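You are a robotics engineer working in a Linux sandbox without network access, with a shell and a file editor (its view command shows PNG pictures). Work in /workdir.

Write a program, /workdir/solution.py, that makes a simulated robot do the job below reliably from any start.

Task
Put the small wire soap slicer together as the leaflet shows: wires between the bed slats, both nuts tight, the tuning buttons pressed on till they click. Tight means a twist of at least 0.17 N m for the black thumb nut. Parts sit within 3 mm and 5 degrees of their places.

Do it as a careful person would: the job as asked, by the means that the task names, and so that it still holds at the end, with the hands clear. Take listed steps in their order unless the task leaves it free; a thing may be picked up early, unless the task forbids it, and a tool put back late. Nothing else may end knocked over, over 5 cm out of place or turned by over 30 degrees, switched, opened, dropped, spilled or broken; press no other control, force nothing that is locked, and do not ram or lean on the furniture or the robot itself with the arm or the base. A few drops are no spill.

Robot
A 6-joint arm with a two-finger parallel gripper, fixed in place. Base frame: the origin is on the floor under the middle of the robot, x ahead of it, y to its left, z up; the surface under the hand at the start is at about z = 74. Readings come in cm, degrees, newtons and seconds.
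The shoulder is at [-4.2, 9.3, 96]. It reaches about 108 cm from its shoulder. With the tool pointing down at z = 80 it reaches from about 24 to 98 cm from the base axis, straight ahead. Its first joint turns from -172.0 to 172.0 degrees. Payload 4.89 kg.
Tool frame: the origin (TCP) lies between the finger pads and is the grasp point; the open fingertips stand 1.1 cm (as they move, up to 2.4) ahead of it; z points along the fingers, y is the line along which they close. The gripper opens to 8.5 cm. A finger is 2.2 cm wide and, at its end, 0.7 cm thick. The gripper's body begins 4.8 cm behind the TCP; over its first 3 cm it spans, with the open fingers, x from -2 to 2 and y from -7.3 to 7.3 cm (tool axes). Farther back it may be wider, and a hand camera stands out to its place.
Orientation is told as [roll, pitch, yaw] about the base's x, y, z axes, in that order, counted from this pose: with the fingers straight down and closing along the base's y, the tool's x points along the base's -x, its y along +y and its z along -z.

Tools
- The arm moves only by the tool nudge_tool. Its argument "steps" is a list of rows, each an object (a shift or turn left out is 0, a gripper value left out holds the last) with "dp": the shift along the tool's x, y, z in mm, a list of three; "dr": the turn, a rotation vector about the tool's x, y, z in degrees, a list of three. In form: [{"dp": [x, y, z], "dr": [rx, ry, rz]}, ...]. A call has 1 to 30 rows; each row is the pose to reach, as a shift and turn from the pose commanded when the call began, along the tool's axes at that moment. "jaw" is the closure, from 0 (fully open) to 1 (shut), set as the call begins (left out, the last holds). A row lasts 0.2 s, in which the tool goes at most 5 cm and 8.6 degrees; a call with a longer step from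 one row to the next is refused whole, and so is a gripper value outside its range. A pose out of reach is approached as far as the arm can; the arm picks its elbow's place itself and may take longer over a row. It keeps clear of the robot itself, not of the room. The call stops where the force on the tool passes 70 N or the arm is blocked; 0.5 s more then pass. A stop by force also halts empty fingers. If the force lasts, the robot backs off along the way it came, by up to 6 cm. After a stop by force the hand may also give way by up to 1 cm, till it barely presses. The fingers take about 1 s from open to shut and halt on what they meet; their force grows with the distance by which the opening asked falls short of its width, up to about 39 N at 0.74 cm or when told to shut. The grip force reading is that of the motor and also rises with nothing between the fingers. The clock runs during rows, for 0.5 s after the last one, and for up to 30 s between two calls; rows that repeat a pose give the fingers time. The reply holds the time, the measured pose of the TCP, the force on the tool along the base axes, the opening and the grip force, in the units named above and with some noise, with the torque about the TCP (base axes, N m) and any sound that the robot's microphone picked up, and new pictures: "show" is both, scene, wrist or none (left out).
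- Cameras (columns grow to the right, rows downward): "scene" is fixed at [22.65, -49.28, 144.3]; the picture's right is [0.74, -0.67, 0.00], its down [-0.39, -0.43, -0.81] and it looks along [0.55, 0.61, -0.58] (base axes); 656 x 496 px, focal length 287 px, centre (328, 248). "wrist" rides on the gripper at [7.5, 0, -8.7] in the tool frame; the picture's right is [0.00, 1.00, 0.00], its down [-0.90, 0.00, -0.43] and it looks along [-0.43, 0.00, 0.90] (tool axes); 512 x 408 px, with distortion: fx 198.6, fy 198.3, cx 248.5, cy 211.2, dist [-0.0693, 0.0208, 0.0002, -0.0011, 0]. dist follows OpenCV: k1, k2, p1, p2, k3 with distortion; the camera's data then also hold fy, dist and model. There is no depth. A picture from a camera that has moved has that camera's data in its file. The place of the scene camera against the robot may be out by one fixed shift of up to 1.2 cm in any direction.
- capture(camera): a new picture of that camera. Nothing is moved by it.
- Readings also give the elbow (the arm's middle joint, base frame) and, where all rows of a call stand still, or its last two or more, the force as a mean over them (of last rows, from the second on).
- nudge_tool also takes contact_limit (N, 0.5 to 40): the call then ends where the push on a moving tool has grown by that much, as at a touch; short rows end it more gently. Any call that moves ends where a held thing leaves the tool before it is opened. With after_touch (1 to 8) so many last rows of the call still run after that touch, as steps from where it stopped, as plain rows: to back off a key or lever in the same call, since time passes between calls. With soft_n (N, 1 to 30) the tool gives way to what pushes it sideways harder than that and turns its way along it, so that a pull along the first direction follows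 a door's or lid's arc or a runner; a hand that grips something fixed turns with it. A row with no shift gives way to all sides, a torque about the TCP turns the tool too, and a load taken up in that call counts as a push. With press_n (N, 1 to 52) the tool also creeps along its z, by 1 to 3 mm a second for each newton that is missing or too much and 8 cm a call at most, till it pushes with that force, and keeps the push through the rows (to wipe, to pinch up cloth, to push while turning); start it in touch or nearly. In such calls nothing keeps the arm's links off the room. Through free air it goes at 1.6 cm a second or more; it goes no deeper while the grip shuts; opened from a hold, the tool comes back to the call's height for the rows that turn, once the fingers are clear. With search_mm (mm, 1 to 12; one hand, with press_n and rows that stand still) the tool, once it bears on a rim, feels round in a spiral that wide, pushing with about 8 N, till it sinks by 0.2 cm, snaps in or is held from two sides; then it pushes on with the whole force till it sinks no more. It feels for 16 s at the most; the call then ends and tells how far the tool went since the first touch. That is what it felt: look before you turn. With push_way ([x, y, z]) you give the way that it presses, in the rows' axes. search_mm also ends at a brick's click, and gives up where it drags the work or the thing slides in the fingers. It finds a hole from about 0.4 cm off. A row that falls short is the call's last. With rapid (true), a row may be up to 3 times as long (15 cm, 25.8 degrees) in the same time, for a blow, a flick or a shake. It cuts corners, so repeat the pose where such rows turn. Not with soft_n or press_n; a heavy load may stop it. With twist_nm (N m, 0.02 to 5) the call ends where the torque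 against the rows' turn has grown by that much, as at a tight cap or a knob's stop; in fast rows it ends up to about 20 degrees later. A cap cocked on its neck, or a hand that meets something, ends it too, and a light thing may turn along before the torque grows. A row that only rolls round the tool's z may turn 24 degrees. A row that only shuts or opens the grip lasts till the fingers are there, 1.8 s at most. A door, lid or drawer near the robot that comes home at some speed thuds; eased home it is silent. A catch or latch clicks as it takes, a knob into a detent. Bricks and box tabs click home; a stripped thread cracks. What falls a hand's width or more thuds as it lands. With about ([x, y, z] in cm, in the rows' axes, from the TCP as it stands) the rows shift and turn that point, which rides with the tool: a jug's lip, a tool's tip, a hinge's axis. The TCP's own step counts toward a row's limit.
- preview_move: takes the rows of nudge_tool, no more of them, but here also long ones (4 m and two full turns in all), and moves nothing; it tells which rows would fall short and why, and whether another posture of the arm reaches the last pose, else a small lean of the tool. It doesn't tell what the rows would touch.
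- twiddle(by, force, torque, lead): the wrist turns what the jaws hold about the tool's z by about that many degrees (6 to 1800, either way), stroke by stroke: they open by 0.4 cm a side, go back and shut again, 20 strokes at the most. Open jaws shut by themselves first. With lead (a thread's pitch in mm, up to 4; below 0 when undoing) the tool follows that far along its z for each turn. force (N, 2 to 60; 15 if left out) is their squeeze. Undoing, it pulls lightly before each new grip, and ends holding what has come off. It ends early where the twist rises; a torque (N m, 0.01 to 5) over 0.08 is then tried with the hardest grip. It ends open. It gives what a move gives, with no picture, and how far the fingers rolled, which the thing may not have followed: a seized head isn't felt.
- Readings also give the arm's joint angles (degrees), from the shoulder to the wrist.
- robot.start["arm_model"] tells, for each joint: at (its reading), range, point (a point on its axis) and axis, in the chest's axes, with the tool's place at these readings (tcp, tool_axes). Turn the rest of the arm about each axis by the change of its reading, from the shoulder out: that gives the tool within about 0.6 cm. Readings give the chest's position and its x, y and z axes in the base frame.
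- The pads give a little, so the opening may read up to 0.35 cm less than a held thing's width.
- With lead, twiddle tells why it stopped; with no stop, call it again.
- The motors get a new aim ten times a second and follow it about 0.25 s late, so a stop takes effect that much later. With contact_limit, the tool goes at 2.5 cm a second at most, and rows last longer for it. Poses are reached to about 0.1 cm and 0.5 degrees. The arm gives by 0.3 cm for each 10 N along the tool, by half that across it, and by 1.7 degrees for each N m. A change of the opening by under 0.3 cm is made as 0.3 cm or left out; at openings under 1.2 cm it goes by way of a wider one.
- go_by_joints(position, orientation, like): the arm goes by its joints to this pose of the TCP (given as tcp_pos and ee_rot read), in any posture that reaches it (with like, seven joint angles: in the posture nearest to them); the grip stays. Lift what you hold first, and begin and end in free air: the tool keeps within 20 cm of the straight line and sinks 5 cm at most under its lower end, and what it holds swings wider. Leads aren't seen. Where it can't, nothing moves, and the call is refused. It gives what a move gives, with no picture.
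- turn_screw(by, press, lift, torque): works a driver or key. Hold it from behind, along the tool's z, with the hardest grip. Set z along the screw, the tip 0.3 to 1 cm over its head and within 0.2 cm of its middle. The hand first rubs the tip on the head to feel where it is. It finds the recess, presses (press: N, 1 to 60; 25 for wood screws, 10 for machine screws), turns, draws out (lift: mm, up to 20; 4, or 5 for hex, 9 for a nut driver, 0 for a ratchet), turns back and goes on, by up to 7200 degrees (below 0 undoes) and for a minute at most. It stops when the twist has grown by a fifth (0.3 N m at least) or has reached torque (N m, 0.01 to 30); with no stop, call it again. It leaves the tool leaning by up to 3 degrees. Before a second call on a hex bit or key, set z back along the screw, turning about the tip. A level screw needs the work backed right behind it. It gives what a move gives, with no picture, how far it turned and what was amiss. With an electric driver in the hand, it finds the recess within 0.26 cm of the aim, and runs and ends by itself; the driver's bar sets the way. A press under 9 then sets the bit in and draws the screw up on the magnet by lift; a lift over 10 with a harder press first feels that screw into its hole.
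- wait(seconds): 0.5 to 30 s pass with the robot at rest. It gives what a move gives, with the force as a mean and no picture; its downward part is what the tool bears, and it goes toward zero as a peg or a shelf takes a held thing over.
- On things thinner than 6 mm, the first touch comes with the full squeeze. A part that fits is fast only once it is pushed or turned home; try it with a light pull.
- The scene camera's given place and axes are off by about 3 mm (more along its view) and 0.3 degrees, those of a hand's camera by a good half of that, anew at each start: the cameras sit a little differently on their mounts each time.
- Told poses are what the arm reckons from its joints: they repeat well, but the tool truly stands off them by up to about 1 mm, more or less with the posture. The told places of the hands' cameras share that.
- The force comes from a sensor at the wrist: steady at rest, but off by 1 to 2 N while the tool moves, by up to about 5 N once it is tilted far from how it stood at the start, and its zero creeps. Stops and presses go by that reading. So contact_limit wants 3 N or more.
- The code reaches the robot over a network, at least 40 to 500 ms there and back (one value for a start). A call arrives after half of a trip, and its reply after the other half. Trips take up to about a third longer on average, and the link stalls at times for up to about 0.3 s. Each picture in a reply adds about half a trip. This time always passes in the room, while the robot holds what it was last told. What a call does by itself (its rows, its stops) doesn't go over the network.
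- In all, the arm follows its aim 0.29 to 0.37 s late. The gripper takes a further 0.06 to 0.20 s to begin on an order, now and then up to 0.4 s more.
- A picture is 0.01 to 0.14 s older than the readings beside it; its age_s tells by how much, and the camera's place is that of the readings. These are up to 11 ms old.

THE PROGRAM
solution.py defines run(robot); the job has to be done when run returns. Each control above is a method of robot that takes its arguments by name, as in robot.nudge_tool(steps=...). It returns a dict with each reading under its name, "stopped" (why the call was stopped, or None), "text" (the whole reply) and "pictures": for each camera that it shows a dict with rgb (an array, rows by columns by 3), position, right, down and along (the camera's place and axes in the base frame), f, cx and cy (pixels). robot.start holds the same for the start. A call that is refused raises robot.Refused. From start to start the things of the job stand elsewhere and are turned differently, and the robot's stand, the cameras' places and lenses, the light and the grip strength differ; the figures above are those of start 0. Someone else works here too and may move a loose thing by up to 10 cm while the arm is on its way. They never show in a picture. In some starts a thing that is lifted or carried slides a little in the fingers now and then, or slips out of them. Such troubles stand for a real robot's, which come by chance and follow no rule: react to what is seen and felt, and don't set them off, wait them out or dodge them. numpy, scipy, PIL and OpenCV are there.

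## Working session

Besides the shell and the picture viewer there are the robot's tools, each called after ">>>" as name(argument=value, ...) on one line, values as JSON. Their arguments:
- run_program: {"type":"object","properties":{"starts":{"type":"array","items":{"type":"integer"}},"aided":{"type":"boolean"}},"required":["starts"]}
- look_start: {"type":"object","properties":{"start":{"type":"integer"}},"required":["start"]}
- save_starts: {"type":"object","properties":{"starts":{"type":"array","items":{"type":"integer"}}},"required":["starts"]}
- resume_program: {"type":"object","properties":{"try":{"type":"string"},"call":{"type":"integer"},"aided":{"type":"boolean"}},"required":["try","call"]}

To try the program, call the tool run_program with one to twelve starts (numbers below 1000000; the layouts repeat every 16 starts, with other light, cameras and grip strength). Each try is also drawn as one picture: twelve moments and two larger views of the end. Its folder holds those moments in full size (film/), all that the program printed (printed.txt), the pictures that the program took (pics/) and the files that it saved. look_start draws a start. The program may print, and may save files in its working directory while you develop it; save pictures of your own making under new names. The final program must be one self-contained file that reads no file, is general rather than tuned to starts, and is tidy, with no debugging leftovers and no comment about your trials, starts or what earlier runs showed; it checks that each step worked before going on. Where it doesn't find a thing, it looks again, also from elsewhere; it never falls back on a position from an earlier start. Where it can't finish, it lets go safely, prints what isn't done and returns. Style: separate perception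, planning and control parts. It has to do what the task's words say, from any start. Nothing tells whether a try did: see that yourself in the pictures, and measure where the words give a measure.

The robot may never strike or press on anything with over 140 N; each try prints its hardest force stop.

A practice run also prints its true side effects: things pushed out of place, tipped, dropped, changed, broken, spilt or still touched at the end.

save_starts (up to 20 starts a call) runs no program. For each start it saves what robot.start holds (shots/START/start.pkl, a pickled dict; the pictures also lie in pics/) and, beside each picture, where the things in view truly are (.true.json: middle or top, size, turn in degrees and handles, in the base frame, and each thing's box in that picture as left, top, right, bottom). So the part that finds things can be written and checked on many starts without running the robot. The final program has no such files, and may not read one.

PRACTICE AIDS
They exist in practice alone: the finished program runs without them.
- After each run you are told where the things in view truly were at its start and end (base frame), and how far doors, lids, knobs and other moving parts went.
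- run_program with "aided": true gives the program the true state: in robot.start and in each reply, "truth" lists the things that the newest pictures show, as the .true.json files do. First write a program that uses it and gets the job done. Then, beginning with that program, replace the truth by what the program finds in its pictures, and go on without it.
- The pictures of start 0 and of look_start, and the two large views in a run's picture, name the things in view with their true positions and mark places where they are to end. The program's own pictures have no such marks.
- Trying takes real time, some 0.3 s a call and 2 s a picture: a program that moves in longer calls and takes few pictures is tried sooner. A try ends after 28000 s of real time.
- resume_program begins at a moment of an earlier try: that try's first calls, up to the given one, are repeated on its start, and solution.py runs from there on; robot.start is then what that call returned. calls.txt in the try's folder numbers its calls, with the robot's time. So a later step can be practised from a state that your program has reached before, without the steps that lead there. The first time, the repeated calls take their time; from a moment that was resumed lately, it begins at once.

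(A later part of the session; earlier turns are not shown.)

View /workdir/runs/028_start94/film.png

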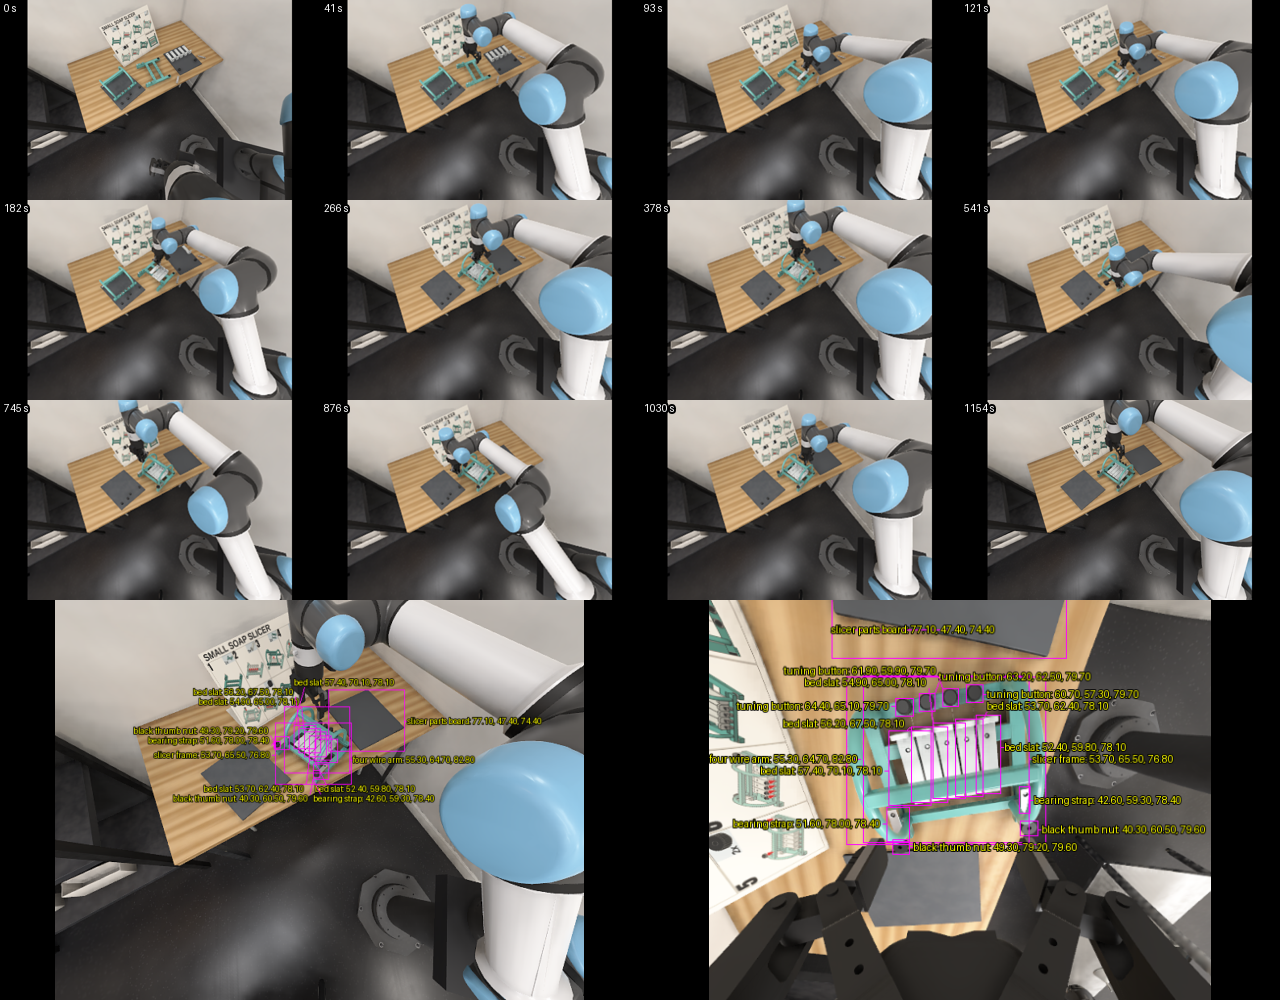

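```bash
cd /workdir && awk '/> install arm/{f=1} f{print} /> install strap/{if(f) exit}' runs/028_start94/log.txt | cut -c1-230 | head -150
```

```text
> install arm [0.00 -1.70 2.60|0.0 0.0]
> mount arm[36.78 91.68 74.74|149.8 0.0] [0.00 -1.70 2.60|0.0 0.0]
> pick arm[36.78 91.68 74.74|149.8 0.0]
    #91 228s nudge17 {'jaw': 0.53} z17.50 F[ 0.2  1.4 -0.2] Tz-0.01 w4.00 g0 
    #92 229s nudge1 {'show': 'wrist'} z17.50 F[ 0.4  1.4 -0. ] Tz0.00 w4.00 g0 
  fit ['arm'] [26] [ 0.01 -0.05  0.01  0.02 -0.01  0.01] s0.64 n477 [36.79 91.73 74.70|149.8 0.0]
    #93 230s nudge3  z15.03 F[ 0.1  1.7 -0.4] Tz-0.02 w4.00 g0 
    #94 232s nudge5 {'contact_limit': 6} z13.05 F[-0.1  1.9  0.1] Tz-0.02 w4.00 g0 
    #95 234s nudge3 {'jaw': 1.0} z13.12 F[0.9 3.1 1.5] Tz0.03 w1.89 g37 
    #96 235s nudge3  z15.35 F[-0.3  1.4 -4.9] Tz-0.03 w1.56 g37 
> lower_onto [0.00 -1.70 2.60|0.0 0.0]
    #97 240s nudge18  z18.31 F[ 0.8  0.8 -3.8] Tz0.00 w1.56 g37 
    #98 241s nudge1 {'show': 'wrist'} z18.32 F[ 0.6  0.5 -3.6] Tz0.01 w1.56 g36 
  fit ['arm'] [27] [-0.04  0.01 -0.11  0.4   0.13  0.05] s0.57 n417 [55.27 64.73 79.76|64.2 0.4]
  fit ['arm'] [27] [-0.12  0.02  0.37  0.48  0.42  0.01] s0.57 n417 [55.24 64.69 79.64|64.2 0.7]
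  fit ['frame'] [27] [ 0.01 -0.02 -0.    0.01  0.01  0.03] s0.83 n784 [53.79 65.54 73.89|64.2 0.0]
    #99 242s go_by  z18.18 F[ 0.4  0.9 -4.1] Tz0.01 w1.56 g37 
    #100 245s nudge15 {'contact_limit': 8} z16.33 F[ 0.7  0.9 -3. ] Tz-0.03 w1.56 g37 ["stopped in row 12: the force on the tool changed by as much as was asked; the commanded pose now lies on the row's line, as far along as the t
< lower_onto 1.28 [ 0.03  0.08  1.28  0.59 -0.08  0.1 ]
    #101 246s go_by  z17.11 F[ 0.3  0.8 -4.7] Tz-0.01 w1.56 g36 
> lower_onto [0.00 -1.70 2.60|0.0 0.0]
    #102 247s nudge3  z18.43 F[ 0.8  0.7 -4.3] Tz0.00 w1.56 g37 
    #103 248s nudge1 {'show': 'wrist'} z18.42 F[ 0.8  0.6 -4.5] Tz0.00 w1.56 g36 
  fit ['arm'] [28] [-0.01  0.04 -0.04  0.07  0.06 -0.06] s0.60 n418 [55.20 64.82 79.82|64.2 0.5]
  fit ['arm'] [28] [-0.02  0.04  0.55  0.08 -0.04 -0.05] s0.61 n418 [55.21 64.84 79.82|64.2 0.5]
  fit ['frame'] [28] [-0.01  0.   -0.01  0.01  0.    0.  ] s0.83 n794 [53.79 65.53 73.88|64.2 0.0]
    #104 250s go_by  z18.20 F[ 0.7  0.3 -4.1] Tz0.00 w1.56 g36 
    #105 253s nudge15 {'contact_limit': 8} z16.34 F[ 0.2  0.  -2.4] Tz0.05 w1.60 g37 ["stopped in row 12: the force on the tool changed by as much as was asked; the commanded pose now lies on the row's line, as far along as the to
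< lower_onto 1.26 [-0.01  0.    1.26  0.66 -0.21  0.04]
    #106 254s go_by  z16.36 F[ 0.   0.3 -2.8] Tz0.03 w1.60 g36 
    #107 257s nudge2 {'press_n': 8, 'search_mm': 3} z15.66 F[ 1.5 -0.2  2.2] Tz0.04 w1.56 g37 ['the tool went since the first touch: [0.13, 0.07, -0.62]', 'stopped in row 2: it sank and bears again, or is held from two sides; the 
    #108 258s go_by  z16.44 F[ 0.2  0.9 -4.4] Tz-0.01 w1.56 g37 
> lower_onto [0.00 -1.70 2.60|0.0 0.0]
    #109 260s nudge5  z18.49 F[ 0.6  0.2 -4.6] Tz-0.01 w1.56 g37 
    #110 261s nudge1 {'show': 'wrist'} z18.51 F[ 0.9  0.2 -4.6] Tz0.00 w1.56 g37 
  fit ['arm'] [29] [-0.03 -0.01 -0.02  0.03 -0.08  0.  ] s0.62 n421 [55.27 64.81 79.89|64.1 0.2]
  fit ['arm'] [29] [-0.06 -0.01  0.58  0.02 -0.07 -0.01] s0.62 n421 [55.27 64.81 79.89|64.1 0.2]
  fit ['frame'] [29] [-0.02  0.   -0.02  0.01  0.01  0.05] s0.83 n786 [53.78 65.52 73.88|64.2 0.0]
    #111 262s go_by  z18.16 F[ 0.7  0.5 -3.9] Tz0.00 w1.56 g37 
    #112 265s nudge15 {'contact_limit': 8} z16.30 F[ 0.7  0.6 -2.4] Tz-0.04 w1.56 g37 ["stopped in row 13: the force on the tool changed by as much as was asked; the commanded pose now lies on the row's line, as far along as the t
< lower_onto 1.2 [-0.   -0.01  1.2   0.5   0.   -0.12]
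    #113 266s go_by  z16.30 F[ 0.7  0.9 -3.4] Tz-0.02 w1.56 g37 
    #114 284s nudge2 {'press_n': 8, 'search_mm': 3} z15.44 F[ 1.2 -0.3  3.4] Tz-0.01 w1.60 g37 ['the tool went since the first touch: [-0.54, 0.28, -0.85]']
> release
    #115 284s go_by  z15.43 F[ 0.3 -0.1 -2.4] Tz0.00 w1.56 g37 
    #116 286s nudge3 {'jaw': 0.53} z15.43 F[ 0.5  0.3 -0.3] Tz0.00 w4.00 g0 
    #117 288s nudge3  z18.97 F[ 0.5  0.8 -0.7] Tz0.00 w4.00 g0 
    #118 288s nudge1 {'show': 'wrist'} z18.94 F[ 0.4  0.7 -0.7] Tz0.00 w4.00 g0 
  fit ['frame'] [30] [-0.01  0.03 -0.02  0.03 -0.01 -0.23] s0.77 n855 [53.74 65.52 73.88|64.0 0.0]
  fit ['arm'] [30] [ 0.11  0.37  0.59 -0.09 -0.61 -1.99] s0.37 n457 [54.99 65.04 77.07|62.0 0.6]
> examine arm[55.27 64.78 76.48|64.0 0.0]
    #119 294s nudge18 {'jaw': 0.0} z18.83 F[0.7 0.2 0.3] Tz0.00 w8.52 g0 
    #120 295s nudge1 {'show': 'wrist'} z18.84 F[0.6 0.2 0.2] Tz0.00 w8.52 g0 
    #121 299s nudge15 {'jaw': 0.0} z18.92 F[0.6 0.4 0. ] Tz-0.01 w8.52 g0 
    #122 300s nudge1 {'show': 'wrist'} z18.92 F[0.6 0.3 0.3] Tz-0.01 w8.52 g0 
    #123 304s nudge15 {'jaw': 0.0} z18.92 F[0.8 0.3 0.4] Tz0.01 w8.52 g0 
    #124 305s nudge1 {'show': 'wrist'} z18.92 F[0.7 0.4 0.3] Tz0.00 w8.52 g0 
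  fit ['frame'] [31, 32, 33] [ 0.01  0.    0.   -0.02 -0.01  0.06] s0.82 n2016 [53.74 65.53 73.89|64.0 0.0]
  fit ['arm'] [31, 32, 33] [-0.14  0.32 -0.08 -1.34  1.    0.12] s0.17 n1411 [54.92 64.80 76.42|64.1 1.7]
! mount Mishap('the arm is not in its seat')
> search arm
    #125 311s nudge23 {'jaw': 0.0} z22.92 F[0.8 0.1 0. ] Tz-0.01 w8.52 g0 
    #126 313s nudge7 {'jaw': 0.0} z22.92 F[0.5 0.5 0. ] Tz-0.02 w8.52 g0 
    #127 314s nudge1 {'show': 'wrist'} z22.92 F[ 0.4  0.6 -0.1] Tz-0.01 w8.52 g0 
    #128 318s nudge17 {'jaw': 0.0} z22.92 F[0.5 0.2 0. ] Tz0.00 w8.52 g0 
    #129 319s nudge1 {'show': 'wrist'} z22.92 F[0.6 0.1 0. ] Tz0.01 w8.52 g0 
    #130 323s nudge17 {'jaw': 0.0} z22.94 F[ 0.3 -0.2 -0.1] Tz0.01 w8.52 g0 
    #131 324s nudge1 {'show': 'wrist'} z22.94 F[ 0.5 -0.2  0. ] Tz0.00 w8.52 g0 
  fit ['frame'] [34, 35, 36] [ 0.01 -0.02  0.   -0.02 -0.01 -0.07] s0.65 n3288 [53.77 65.53 73.89|64.0 0.0]
> candidates arm [55.331 64.755 82.72 ]
< candidates ['arm[53.95 65.85 76.60|-118.3 5.5]']
> examine arm[53.95 65.85 76.60|-118.3 5.5]
    #132 331s nudge22 {'jaw': 0.0} z22.90 F[0.5 0.2 0.4] Tz0.01 w8.52 g0 
    #133 334s nudge9 {'jaw': 0.0} z19.47 F[0.5 0.2 0.5] Tz0.01 w8.52 g0 
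    #134 334s nudge1 {'show': 'wrist'} z19.48 F[0.5 0.1 0.6] Tz0.00 w8.52 g0 
    #135 340s nudge23 {'jaw': 0.0} z19.44 F[0.6 0.5 0. ] Tz0.01 w8.52 g0 
    #136 341s nudge1 {'show': 'wrist'} z19.45 F[0.8 0.5 0.1] Tz0.01 w8.52 g0 
    #137 344s nudge15 {'jaw': 0.0} z19.45 F[ 0.8  0.  -0.1] Tz0.00 w8.52 g0 
    #138 345s nudge1 {'show': 'wrist'} z19.45 F[ 0.6 -0.   0.2] Tz-0.01 w8.52 g0 
> resolve arm[53.95 65.85 76.60|-118.3 5.5]
< resolve True [53.78 65.58 77.06|-118.0 6.4] True
< search [53.78 65.58 77.06|-118.0 6.4]
> mount arm[53.78 65.58 77.06|-118.0 6.4] [0.00 -1.70 2.60|0.0 0.0]
> pick arm[53.78 65.58 77.06|-118.0 6.4]
    #139 354s nudge22 {'jaw': 0.53} z23.55 F[0.7 0.4 0.4] Tz0.00 w4.04 g0 
    #140 358s nudge20 {'jaw': 0.53} z23.51 F[ 1.1  0.4 -0.3] Tz0.00 w4.04 g0 
    #141 360s nudge4 {'jaw': 0.53} z23.54 F[ 0.3  0.8 -0.6] Tz0.01 w4.04 g0 
    #142 361s nudge1 {'show': 'wrist'} z23.54 F[ 0.6  0.7 -0.2] Tz0.01 w4.04 g0 
    #143 363s nudge7 {'jaw': 0.53} z19.89 F[0.3 0.6 0.5] Tz0.00 w4.04 g0 
    #144 364s nudge1 {'show': 'wrist'} z19.88 F[0.1 0.6 0.6] Tz0.01 w4.04 g0 
  fit ['arm'] [40, 41] [-0.01 -0.04 -0.    0.11 -0.03  0.03] s0.94 n884 [53.75 65.60 77.06|-117.9 6.3]
    #145 365s nudge3  z17.35 F[-0.1  0.6  0. ] Tz0.02 w4.04 g0 
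    #146 367s nudge5 {'contact_limit': 6} z15.42 F[0.3 0.7 0.2] Tz0.02 w4.04 g0 
    #147 369s nudge3 {'jaw': 1.0} z15.41 F[0.1 0.7 0.3] Tz0.01 w1.56 g37 
    #148 370s nudge3  z17.91 F[ 0.   0.6 -4.7] Tz-0.01 w1.56 g37 
> lower_onto [0.00 -1.70 2.60|0.0 0.0]
    #149 376s nudge23  z20.31 F[ 0.3  0.3 -4.1] Tz0.00 w1.56 g37 
    #150 378s nudge7  z18.34 F[ 0.9 -0.1 -4.2] Tz0.00 w1.56 g36 
    #151 379s nudge1 {'show': 'wrist'} z18.36 F[ 0.7  0.2 -4. ] Tz0.01 w1.56 g37 
  fit ['arm'] [42] [-0.09 -0.08 -0.03 -0.23 -0.03  0.03] s0.88 n432 [55.36 64.62 79.90|63.8 0.2]
  fit ['arm'] [42] [-0.09 -0.08  0.56 -0.22 -0.04  0.03] s0.88 n432 [55.36 64.62 79.90|63.8 0.2]
  fit ['frame'] [42] [-0.01  0.01  0.01  0.01 -0.01  0.09] s0.84 n764 [53.76 65.53 73.90|64.1 0.0]
    #152 380s go_by  z18.06 F[ 0.7  0.  -4.4] Tz0.01 w1.56 g37 
    #153 384s nudge15 {'contact_limit': 8} z14.91 F[ 0.7  0.1 -2.9] Tz0.04 w1.56 g37 
< lower_onto -0.05 [ 0.06  0.02 -0.05 -0.24 -0.05 -0.12]
> release
    #154 386s nudge3 {'jaw': 0.53} z14.80 F[ 0.7  0.3 -0. ] Tz0.01 w4.00 g0 
    #155 387s nudge3  z18.37 F[0.7 0.3 0. ] Tz-0.02 w4.00 g0 
    #156 388s nudge1 {'show': 'wrist'} z18.35 F[ 0.9  0.3 -0.3] Tz0.00 w4.00 g0 
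  fit ['frame'] [43] [-0.   -0.02  0.01  0.02 -0.02 -0.04] s0.83 n824 [53.77 65.52 73.91|64.0 0.0]
  fit ['arm'] [43] [ 0.08 -0.01 -0.06 -0.26 -0.26 -0.04] s0.93 n391 [55.34 64.84 76.44|64.0 0.4]
< mount True
> install strap [-10.40 7.30 4.00|0.0 0.0]
```

```bash
cd /workdir && cat src/45_grips.py src/50_planner.py
```

```text
# ======================================================================================
# Planning: how parts are gripped
# ======================================================================================

@dataclass
class Grip:
    pose: np.ndarray           # of the hand
    width: float               # of the part between the pads
    opening: float             # of the fingers on the way in and out


@dataclass
class Handling:
    """How one kind of part is gripped when it stands upright, and brought to its seat."""
    holds: list                # poses of the hand in the part's frame
    spins: range               # turns about its z that leave the part as it was
    width: float
    opening: float
    hover: float               # height over the seat from which the part goes straight down
    tolerance: float           # how much too high it may bear and still count as entered
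    pivot: float = 2.3         # the point on the tool's z about which a grip may lean


ANY_WAY = range(0, 360, 15)
HANDLING = {
    "slat": Handling([hand_pose((0, -5.2, 3.95), yaw) for yaw in (0, 180)], range(1), 0.68, 2.4, 2.0, 0.3),
    "arm": Handling([hand_pose((0, 0, 12.4), yaw) for yaw in (0, 180)], range(1), 1.58, 4.0, 3.4, 0.4, pivot=0.75),
    "strap": Handling([hand_pose((0, 2.3, 2.6), yaw) for yaw in (90, 270)], range(0, 360, 180), 1.58, 2.6, 2.4, 0.3),
    "nut": Handling([hand_pose((0, 0, 2.7), 0)], ANY_WAY, 2.44, 3.3, 2.0, 1.2),
    "button": Handling([hand_pose((0, 0, 2.75), 0)], ANY_WAY, 1.78, 2.7, 2.1, 0.45)}
FRAME_HOLDS = ([hand_pose((0, y, 3.0), yaw) for y in BAR_YS for yaw in (0, 180)]
               + [hand_pose((side * RAIL_X, -1.0, 3.0), yaw) for side in SIDES for yaw in (90, 270)])
FRAME_WIDTH, FRAME_OPENING = 2.2, 3.8

DIAMETERS = [turn(Z, angle)[:3, 0] for angle in range(0, 180, 15)]
PINCHES = {    # where a part can be taken however it lies: a point, the line of closing, the width
    "slat": [((0, -5.2, z), Y, 0.68) for z in (2.1, 2.9)]
    + [((0, y, PLATE / 2), axis, width) for y in (-2, 1) for axis, width in ((X, 2.6), (Z, PLATE))],
    "arm": [((x, 0, 11.6), Y, 1.58) for x in (0, -3, 3)],
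    "strap": [((0, y, PLATE / 2), axis, width) for y in (0, -2, 2) for axis, width in ((X, 1.58), (Z, PLATE))]
    + [((0, 0, PLATE / 2), Y, 6.98)],
    "nut": [((0, 0, 1.0), axis, 2.44) for axis in DIAMETERS] + [((0, 0, 0.75), Z, KNOB_HEIGHT)],
    "button": [((0, 0, 0.75), axis, 1.78) for axis in DIAMETERS] + [((0, 0, 0.75), Z, KNOB_HEIGHT)]}
STEEPEST, STEEPEST_DOWN = 40, 55      # how far the hand may tip to take a part, and to set it down


def squared(in_hand, hold, pivot):
    """A part's pose in the hand once the pads have centred it and turned it square to themselves."""
    slip = shift(z=-pivot) @ in_hand @ hold @ shift(z=pivot)
    kept = shift(slip[0, 3], 0, slip[2, 3]) @ turn(Y, rotation_vector(slip)[1])
    return shift(z=pivot) @ kept @ shift(z=-pivot) @ inverse(hold)


def lowest_finger(pose, opening):
    """The height of the fingers' lowest corner."""
    corners = [(x, side * (opening / 2 + 0.7), fingertip(opening)) for x in (-1.1, 1.1) for side in SIDES]
    return apply(pose, corners)[:, 2].min()


def pinches(thing):
    """Grips on a part as it lies, each with a cost for how little of the pads it uses."""
    pose, ground = thing.pose, thing.points[:, 2].min()
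    if thing.kind in ROUND:
        pose = pose @ turn(Z, math.degrees(math.atan2(-pose[2, 0], pose[2, 1])))
    for point, axis, width in PINCHES[thing.kind]:
        closing = pose[:3, :3] @ axis
        slope = math.degrees(math.asin(np.clip(closing[2], -1, 1)))
        if abs(slope) > STEEPEST:
            continue
        square = upright(*apply(pose, point), bearing(closing) - 90) @ turn(X, slope)
        for pitch, depth, offset in itertools.product(range(-STEEPEST, STEEPEST + 1, 10), (0.7, 0.4, 0.1),
                                                      (0, -0.5, 0.5)):
            hand = square @ turn(Y, pitch) @ POINTING_DOWN @ shift(offset, 0, depth - fingertip(width))
            if lowest_finger(hand, width + 0.9) > ground + 0.04 and lean(hand) >= 179 - STEEPEST:
                cost = 0.2 * abs(pitch) + 0.5 * abs(slope) - 25 * depth + 8 * abs(offset)
                yield from ((cost, Grip(pose, width, width + 0.9)) for pose in (hand, hand @ turn(Z, 180)))


def righting(kind, in_hand, opening):
    """How to tip the hand so that a held part comes to lie nearer to upright.

    Returns a cost, and the hand's pose that sets the part down at the origin.
    """
    top = (POINTING_DOWN @ in_hand)[:3, 2]
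    if kind == "strap" and top[2] < 0:
        top = -top
    angle = math.degrees(math.acos(np.clip(top[2], -1, 1)))
    tips = [min(angle, step) * unit(np.cross(top, Z) + 1e-6 * Y) for step in range(0, STEEPEST_DOWN + 1, 11)]
    tips += [side * STEEPEST_DOWN * X for side in SIDES if angle > 115]
    turns = Rotation.from_rotvec(tips, degrees=True).as_matrix()
    ups = turns[:, 2] @ POINTING_DOWN[:3, :3]
    underside = (ups @ apply(in_hand, body(kind)[1]).T).min(axis=1)
    lowest = np.minimum(underside, (ups @ hand_points(round(opening, 1)).T).min(axis=1) - 0.05)
    left = np.degrees(np.arccos(np.clip(turns[:, 2] @ top, -1, 1)))
    more_grips = np.sum([left > (52 if kind == "strap" else 22), left > 130], axis=0)
    on_end = 0.0 if kind in ROUND else ups @ in_hand[:3, 1]
    costs = (100 * more_grips + np.min([left, np.abs(left - 90), 180 - left], axis=0) + 200 * on_end ** 2
             + 40 * (underside - lowest) + 0.2 * np.linalg.norm(tips, axis=1))
    pose = turn(tips[costs.argmin()]) @ POINTING_DOWN
    return costs.min(), shift(*-apply(pose @ in_hand, middle(kind))[:2], -lowest[costs.argmin()]) @ pose


# ======================================================================================
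# Planning: grips, viewpoints and free ways in the scene
# ======================================================================================

REACH_MARGIN, EASY_REACH = 0.3, 1.0
WALL_MARGIN = 3.0
LOOK_HEIGHT = 4.5              # behind a grip, for the last look at a part
APPROACH = (0.0, 1.1, 2.2, 3.3, LOOK_HEIGHT)
DETOUR_RADII = (16.0, 19.0)    # about the frame's middle


class Mishap(Exception):
    """A step did not work out, or there is no way to do it."""


class Impasse(Mishap):
    """A mishap after which trying again makes no sense."""


@dataclass
class Transfer:
    """The way to take a part to its seat."""
    spin: float                # the part's turn about its z in which the hold applies
    hold: np.ndarray
    seat: np.ndarray           # turned as the part will sit


class Planner:
    """Answers where the hand can go."""

    def __init__(self, kinematics, scene):
        self.kinematics, self.scene = kinematics, scene
        self.caution = 0.0     # a further berth, after the arm has met something unforeseen

    # ---- reach and room ----

    def outward(self, pose):
        return unit((pose[:3, 3] - self.kinematics.base) * (1, 1, 0))

    def reach(self, pose):
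        return self.kinematics.posture(pose)[2]

    def way_in(self, pose):
        """The level direction that brings the arm within reach and off the table's ends; zero if it is there."""
        scene, way = self.scene, np.zeros(3)
        if self.reach(pose) <= REACH_MARGIN:
            way -= self.outward(pose)
        if min(scene.inset(self.kinematics.joints(pose))[0] - JOINT_RADIUS - self.caution,
               scene.inset(apply(pose, hand_points(4.0)))[0]) < WALL_MARGIN:
            along = scene.table_axes[0]
            way += along * np.sign(scene.table_limits[:, 0].mean() - pose[:3, 3] @ along)
        return unit(way)

    def drawn_in(self, pose):
        """The pose, shifted till the arm can take it."""
        for _ in range(80):
            way = self.way_in(pose)
            if not way.any():
                break
            pose = shift(*0.5 * way) @ pose
        return pose

    def leaned(self, pose, pivot):
        """The pose, leaned about a point on its z till the arm can take it."""
        centre = apply(pose, pivot * Z)
        for _ in range(24):
            way = self.way_in(pose)
            if not way.any():
                break
            pose = shift(*centre) @ turn(np.cross(Z, way)) @ shift(*-centre) @ pose
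        return pose

    def clearance(self, pose, points, without=(), limit=1.5):
        """Least distance of the wrist, and of these points of the tool, from the room and the things in it."""
        scene, radius = self.scene, JOINT_RADIUS + self.caution
        points, joints = apply(pose, points), self.kinematics.joints(pose)
        return min(scene.clearance(points, without, limit), scene.headroom(points),
                   scene.clearance(joints, without, limit + radius) - radius, scene.headroom(joints) - radius)

    def room(self, pose, opening, without=(), limit=0.45):
        """Clearance of the hand at this pose, apart from what is right under the fingertips."""
        return self.clearance(raised(pose, 0.35), hand_points(round(opening, 1)), without, limit)

    def awkwardness(self, pose, opening, without=(), approach=(0.0,)):
        """A cost for the last joint's turn and for lack of room, at a pose and these distances behind it."""
        room = 0.45 if self.kinematics.spare(pose) >= 0 else -math.inf
        for distance in approach:
            if room > -0.1:
                room = min(room, self.room(backed(pose, distance), opening, without))
        return abs(self.kinematics.posture(pose)[1]) / 60 + 40 * (0.45 - room) if room > -0.1 else math.inf

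    def hidden(self, thing, pose):
        """The share of a part that other things hide from the camera, with the hand at this pose."""
        points = thing.points
        points = points[::len(points) // 50 + 1] + 0.2 * Z
        return Solids(self.scene.solids([thing])).blocks((pose @ LENS)[:3, 3], points).mean()

    # ---- grips ----

    def grip(self, thing, spin, hold):
        """The grip on an upright part."""
        handling = HANDLING[thing.kind]
        return Grip(self.leaned(thing.pose @ turn(Z, spin) @ hold, handling.pivot), handling.width, handling.opening)

    def transfer(self, thing, seat, any_spin=True):
        """The best way to take a part to its seat; None if there is none from where it lies."""
        handling, options = HANDLING[thing.kind], []
        if lean(thing.pose) > 30:
            return None
        for hold in handling.holds:
            picks, places = [], []
            for spin in handling.spins:
                pose = self.grip(thing, spin, hold).pose
                cost = gap(pose, thing.pose @ turn(Z, spin) @ hold)[1]
                cost += 6 * self.hidden(thing, backed(pose, LOOK_HEIGHT))
                picks.append((cost + self.awkwardness(pose, handling.opening, [thing], APPROACH), spin))
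            for spin in handling.spins if any_spin else (0,):
                pose = self.scene.frame.pose @ seat @ turn(Z, spin) @ hold
                places.append((self.awkwardness(pose, handling.opening, [thing]), spin))
            pick, place = min(picks), min(places)
            options.append((pick[0] + place[0], Transfer(pick[1], hold, seat @ turn(Z, place[1]))))
        cost, transfer = min(options, key=lambda option: option[0])
        return transfer if cost < math.inf else None

    def rescue(self, thing):
        """The free grip from which a fallen or hemmed-in part is best stood up elsewhere; None if there is none."""
        options = [(cost + righting(thing.kind, inverse(grip.pose) @ thing.pose, grip.opening)[0], grip)
                   for cost, grip in pinches(thing)]
        least, best = math.inf, None
        for cost, grip in sorted(options, key=lambda option: option[0]):
            if cost > least:
                break
            if thing.distance(apply(grip.pose, hand_points(round(grip.opening, 1))), 0.2) < 0.1:
                continue
            total = cost + 2 * self.awkwardness(grip.pose, grip.opening, [thing], APPROACH)
            if total < least and self.kinematics.spare(backed(grip.pose, LOOK_HEIGHT)) > 0:
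                least, best = total, grip
        return best

    def resting_place(self, thing, in_hand, opening):
        """The hand's pose that sets a held part down on a free, level spot, as upright as may be; or None."""
        scene, own = self.scene, apply(in_hand, body(thing.kind)[1])
        hand, ground = righting(thing.kind, in_hand, opening)[1], [thing] + scene.all("board")
        points = np.vstack([hand_points(round(opening, 1)), own])
        ticks = np.arange(-45, 46, 3.0)
        spots = [upright(*(thing.position[:2] + step), 0) for step in itertools.product(ticks, ticks)]
        spots = [spot for spot in sorted(spots, key=lambda spot: gap(spot, thing.pose)[0])
                 if scene.inset(spot[:3, 3]).min() > 9
                 and self.reach(hand_pose((*spot[:2, 3], scene.level + 16), 0)) > EASY_REACH]
        for room in (5.0, 1.0):
            for spot in spots:
                base = scene.rest(thing.kind, spot)[0]
                if scene.clearance(apply(base, [Z]), ground, room + 1) < room + 1:
                    continue
                for yaw in range(0, 360, 45):
                    pose = upright(*base[:3, 3], yaw) @ hand
                    part = apply(pose, own)
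                    depths = scene.board_depth(part)
                    if ((depths.min() > 0.2 * room or depths.max() < -0.5 * room) and scene.inset(part).min() > 3
                            and scene.clearance(part, ground, room) >= room
                            and self.kinematics.spare(raised(pose, 4.0)) > EASY_REACH and not self.way_in(pose).any()
                            and self.clearance(raised(pose, 1.5), points, [thing]) > 0.9):
                        return pose
        return None

    def stroke(self, seat, without):
        """The headings (on the frame) between which the hand can turn a nut clockwise."""
        handling, step, longest = HANDLING["nut"], 6, 102
        poses = {yaw: self.scene.frame.pose @ seat @ turn(Z, yaw) @ handling.holds[0] for yaw in range(0, 360, step)}
        rolls = {yaw: self.kinematics.posture(pose)[1] for yaw, pose in poses.items()}
        rooms = {yaw: self.room(pose, handling.opening, without, 0.6) if abs(rolls[yaw]) < 155 else -1.0
                 for yaw, pose in poses.items()}
        options = []
        for first, span in itertools.product(poses, range(36, longest + 1, step)):
            yaws = [yaw % 360 for yaw in range(first, first - span - 1, -step)]
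            room = min(rooms[yaw] for yaw in yaws)
            if room > 0.45:
                options.append((span + 60 * room - max(abs(rolls[yaw]) for yaw in yaws) / 6, first, first - span))
        if not options:
            raise Mishap("there is no room to turn a nut")
        return max(options)[1:]

    # ---- ways ----

    def slack(self, way, points, without):
        """By how much the wrist and these points of the tool keep more than the needed distance on a way."""
        first, last = (self.clearance(pose, points, without) - 0.15 for pose in (way[0], way[-1]))
        ends, least = [(way[0], first), (way[-1], max(last, 0.3))], math.inf
        for start, goal in zip(way, way[1:]):
            for pose in self.kinematics.path(start, goal, 1.5, 8.0):
                needed = min(1.4, *(room + 0.2 * math.hypot(*(pose - end)[:2, 3]) for end, room in ends))
                least = min(least, self.clearance(pose, points, without) - needed)
                if least < -0.8:
                    return least
        return least

    def detours(self, start, goal):
        """Chains of poses that lead round the frame, well inside the table, between two poses at one height."""
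        centre = np.append(self.scene.frame.position[:2], start[2, 3])
        ends, chains = [pose[:3, 3] - centre for pose in (start, goal)], []
        for radius, sense in itertools.product(DETOUR_RADII, SIDES):
            first, last = (math.degrees(math.acos(radius / max(radius, np.linalg.norm(end)))) for end in ends)
            span = (sense * (bearing(ends[1]) - bearing(ends[0]))) % 360 - first - last
            if 0 < span < 200:
                angles = bearing(ends[0]) + sense * (first + np.linspace(0, span, math.ceil(span / 45) + 1))
                places = np.array([ends[0], *(radius * turn(Z, angle)[:3, 0] for angle in angles), ends[1]]) + centre
                lengths = np.cumsum(np.linalg.norm(np.diff(places, axis=0), axis=1))
                poses = [self.kinematics.between(start, goal, length / lengths[-1]) for length in lengths[:-1]]
                poses = [shift(*place - pose[:3, 3]) @ pose for place, pose in zip(places[1:], poses)]
                if self.scene.inset(places[1:-1]).min() > 9 and not any(self.way_in(pose).any() for pose in poses):
                    chains.append((lengths[-1], [start, *poses, goal]))
        return [chain for _, chain in sorted(chains, key=lambda item: item[0])]

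    def route(self, start, goal, points, load=None):
        """The lowest way up, across and down on which the wrist and these points of the tool keep clear.

        A load is taken round the work rather than over it, where there is room for that.
        """
        lowest, tried = max(start[2, 3], goal[2, 3], self.scene.level + 6 * self.caution), []
        for height in np.arange(lowest, max(lowest, self.scene.level + 36) + 1, 2.0):
            corners = [raised(pose, height - pose[2, 3]) for pose in (start, goal)]
            choices = [[self.drawn_in(pose), self.leaned(pose, 0)] if self.way_in(pose).any() else [pose]
                       for pose in corners]
            chains = list(itertools.product(*choices))
            if load and height < lowest + 5:
                chains += self.detours(*chains[0])
            for vias in chains:
                if min(self.kinematics.spare(pose) for pose in vias) >= 0:
                    tried.append((self.slack([start, *vias, goal], points, [load]), [*vias, goal]))
                    if tried[-1][0] >= 0:
                        return tried[-1][1]
        slack, way = max(tried, key=lambda option: option[0], default=(-math.inf, None))
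        if slack < -0.5:
            raise Mishap("there is no free way")
        return way

    # ---- viewpoints ----

    def lookout(self, point, height, swing=0.0):
        """A pose from which the wrist camera sees a point, with the hand swung about the vertical."""
        pose = hand_pose((*point[:2], self.scene.level + height), 0)
        pose = self.drawn_in(pose @ turn(Z, -self.kinematics.posture(pose)[1] - swing))
        while pose[2, 3] < self.scene.level + 36 and self.clearance(pose, hand_points(FULL_OPENING)) < 1.45:
            pose = self.drawn_in(raised(pose, 2.0))
        return pose

    def viewpoints(self, thing):
        """Three poses that show a part closely, from different sides."""
        height = thing.points[:, 2].max() + 4.0 - self.scene.level
        poses = {swing: self.lookout(thing.centre, height, swing) for swing in range(-150, 151, 30)}
        merits = {swing: (1.05 - self.hidden(thing, pose)) / math.dist((pose @ LENS)[:3, 3], thing.centre)
                  for swing, pose in poses.items()}
        spread = [swings for swings in itertools.combinations(poses, 3)
                  if min(abs(wrap(a - b)) for a, b in itertools.combinations(swings, 2)) >= 90]
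        swings = max(spread, key=lambda swings: sum(merits[swing] - 1e-6 * abs(swing) for swing in swings))
        return [poses[swing] for swing in swings]

    # ---- the frame's place ----

    def least_reach(self, frame_pose):
        """The reach to spare at the worst of the seats, with the frame at this pose."""
        return min(self.reach(raised(frame_pose @ seat @ HANDLING[kind].holds[0], HANDLING[kind].hover))
                   for kind, seats in SEATS.items() for seat in seats if kind != "strap")

    def nearer_frame_pose(self):
        """The least move of the frame that brings all its seats within easy reach."""
        scene, frame = self.scene, self.scene.frame
        inward, moving = -self.outward(frame.pose), [frame, *scene.mounted]

        def effort(move):
            distance = math.hypot(*move[:2])
            return max(distance / 4.5, 1) + distance / 9 + abs(move[2]) / 60

        moves = itertools.product(np.arange(0, 12.1, 0.75), np.arange(-4, 4.1, 1.0), range(-25, 26, 5))
        for depth, side, angle in sorted(moves, key=effort):
            pose = shift(*depth * inward + side * np.cross(Z, inward)) @ frame.pose @ turn(Z, angle)
            if self.least_reach(pose) > EASY_REACH + 0.4:
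                *way, end = (Thing("frame", blend(frame.pose, pose, share)).points for share in (0.25, 0.5, 0.75, 1))
                if (scene.inset(end).min() > 1.0 and scene.clearance(end, moving, 1.0) > 0.9
                        and all(scene.clearance(points, moving, 1.0) > 0.3 for points in way)):
                    return pose
        raise Mishap("there is no room to draw the frame nearer")

    def frame_hold(self, target):
        """The hold by which the frame is best slid to a pose."""
        def cost(hold):
            return (hold[:2, 3] @ hold[:2, 3] + self.awkwardness(self.scene.frame.pose @ hold, FRAME_OPENING)
                    + self.awkwardness(target @ hold, FRAME_OPENING, self.scene.things))

        hold = min(FRAME_HOLDS, key=cost)
        if cost(hold) == math.inf:
            raise Mishap("there is no free grip on the frame")
        return hold
```

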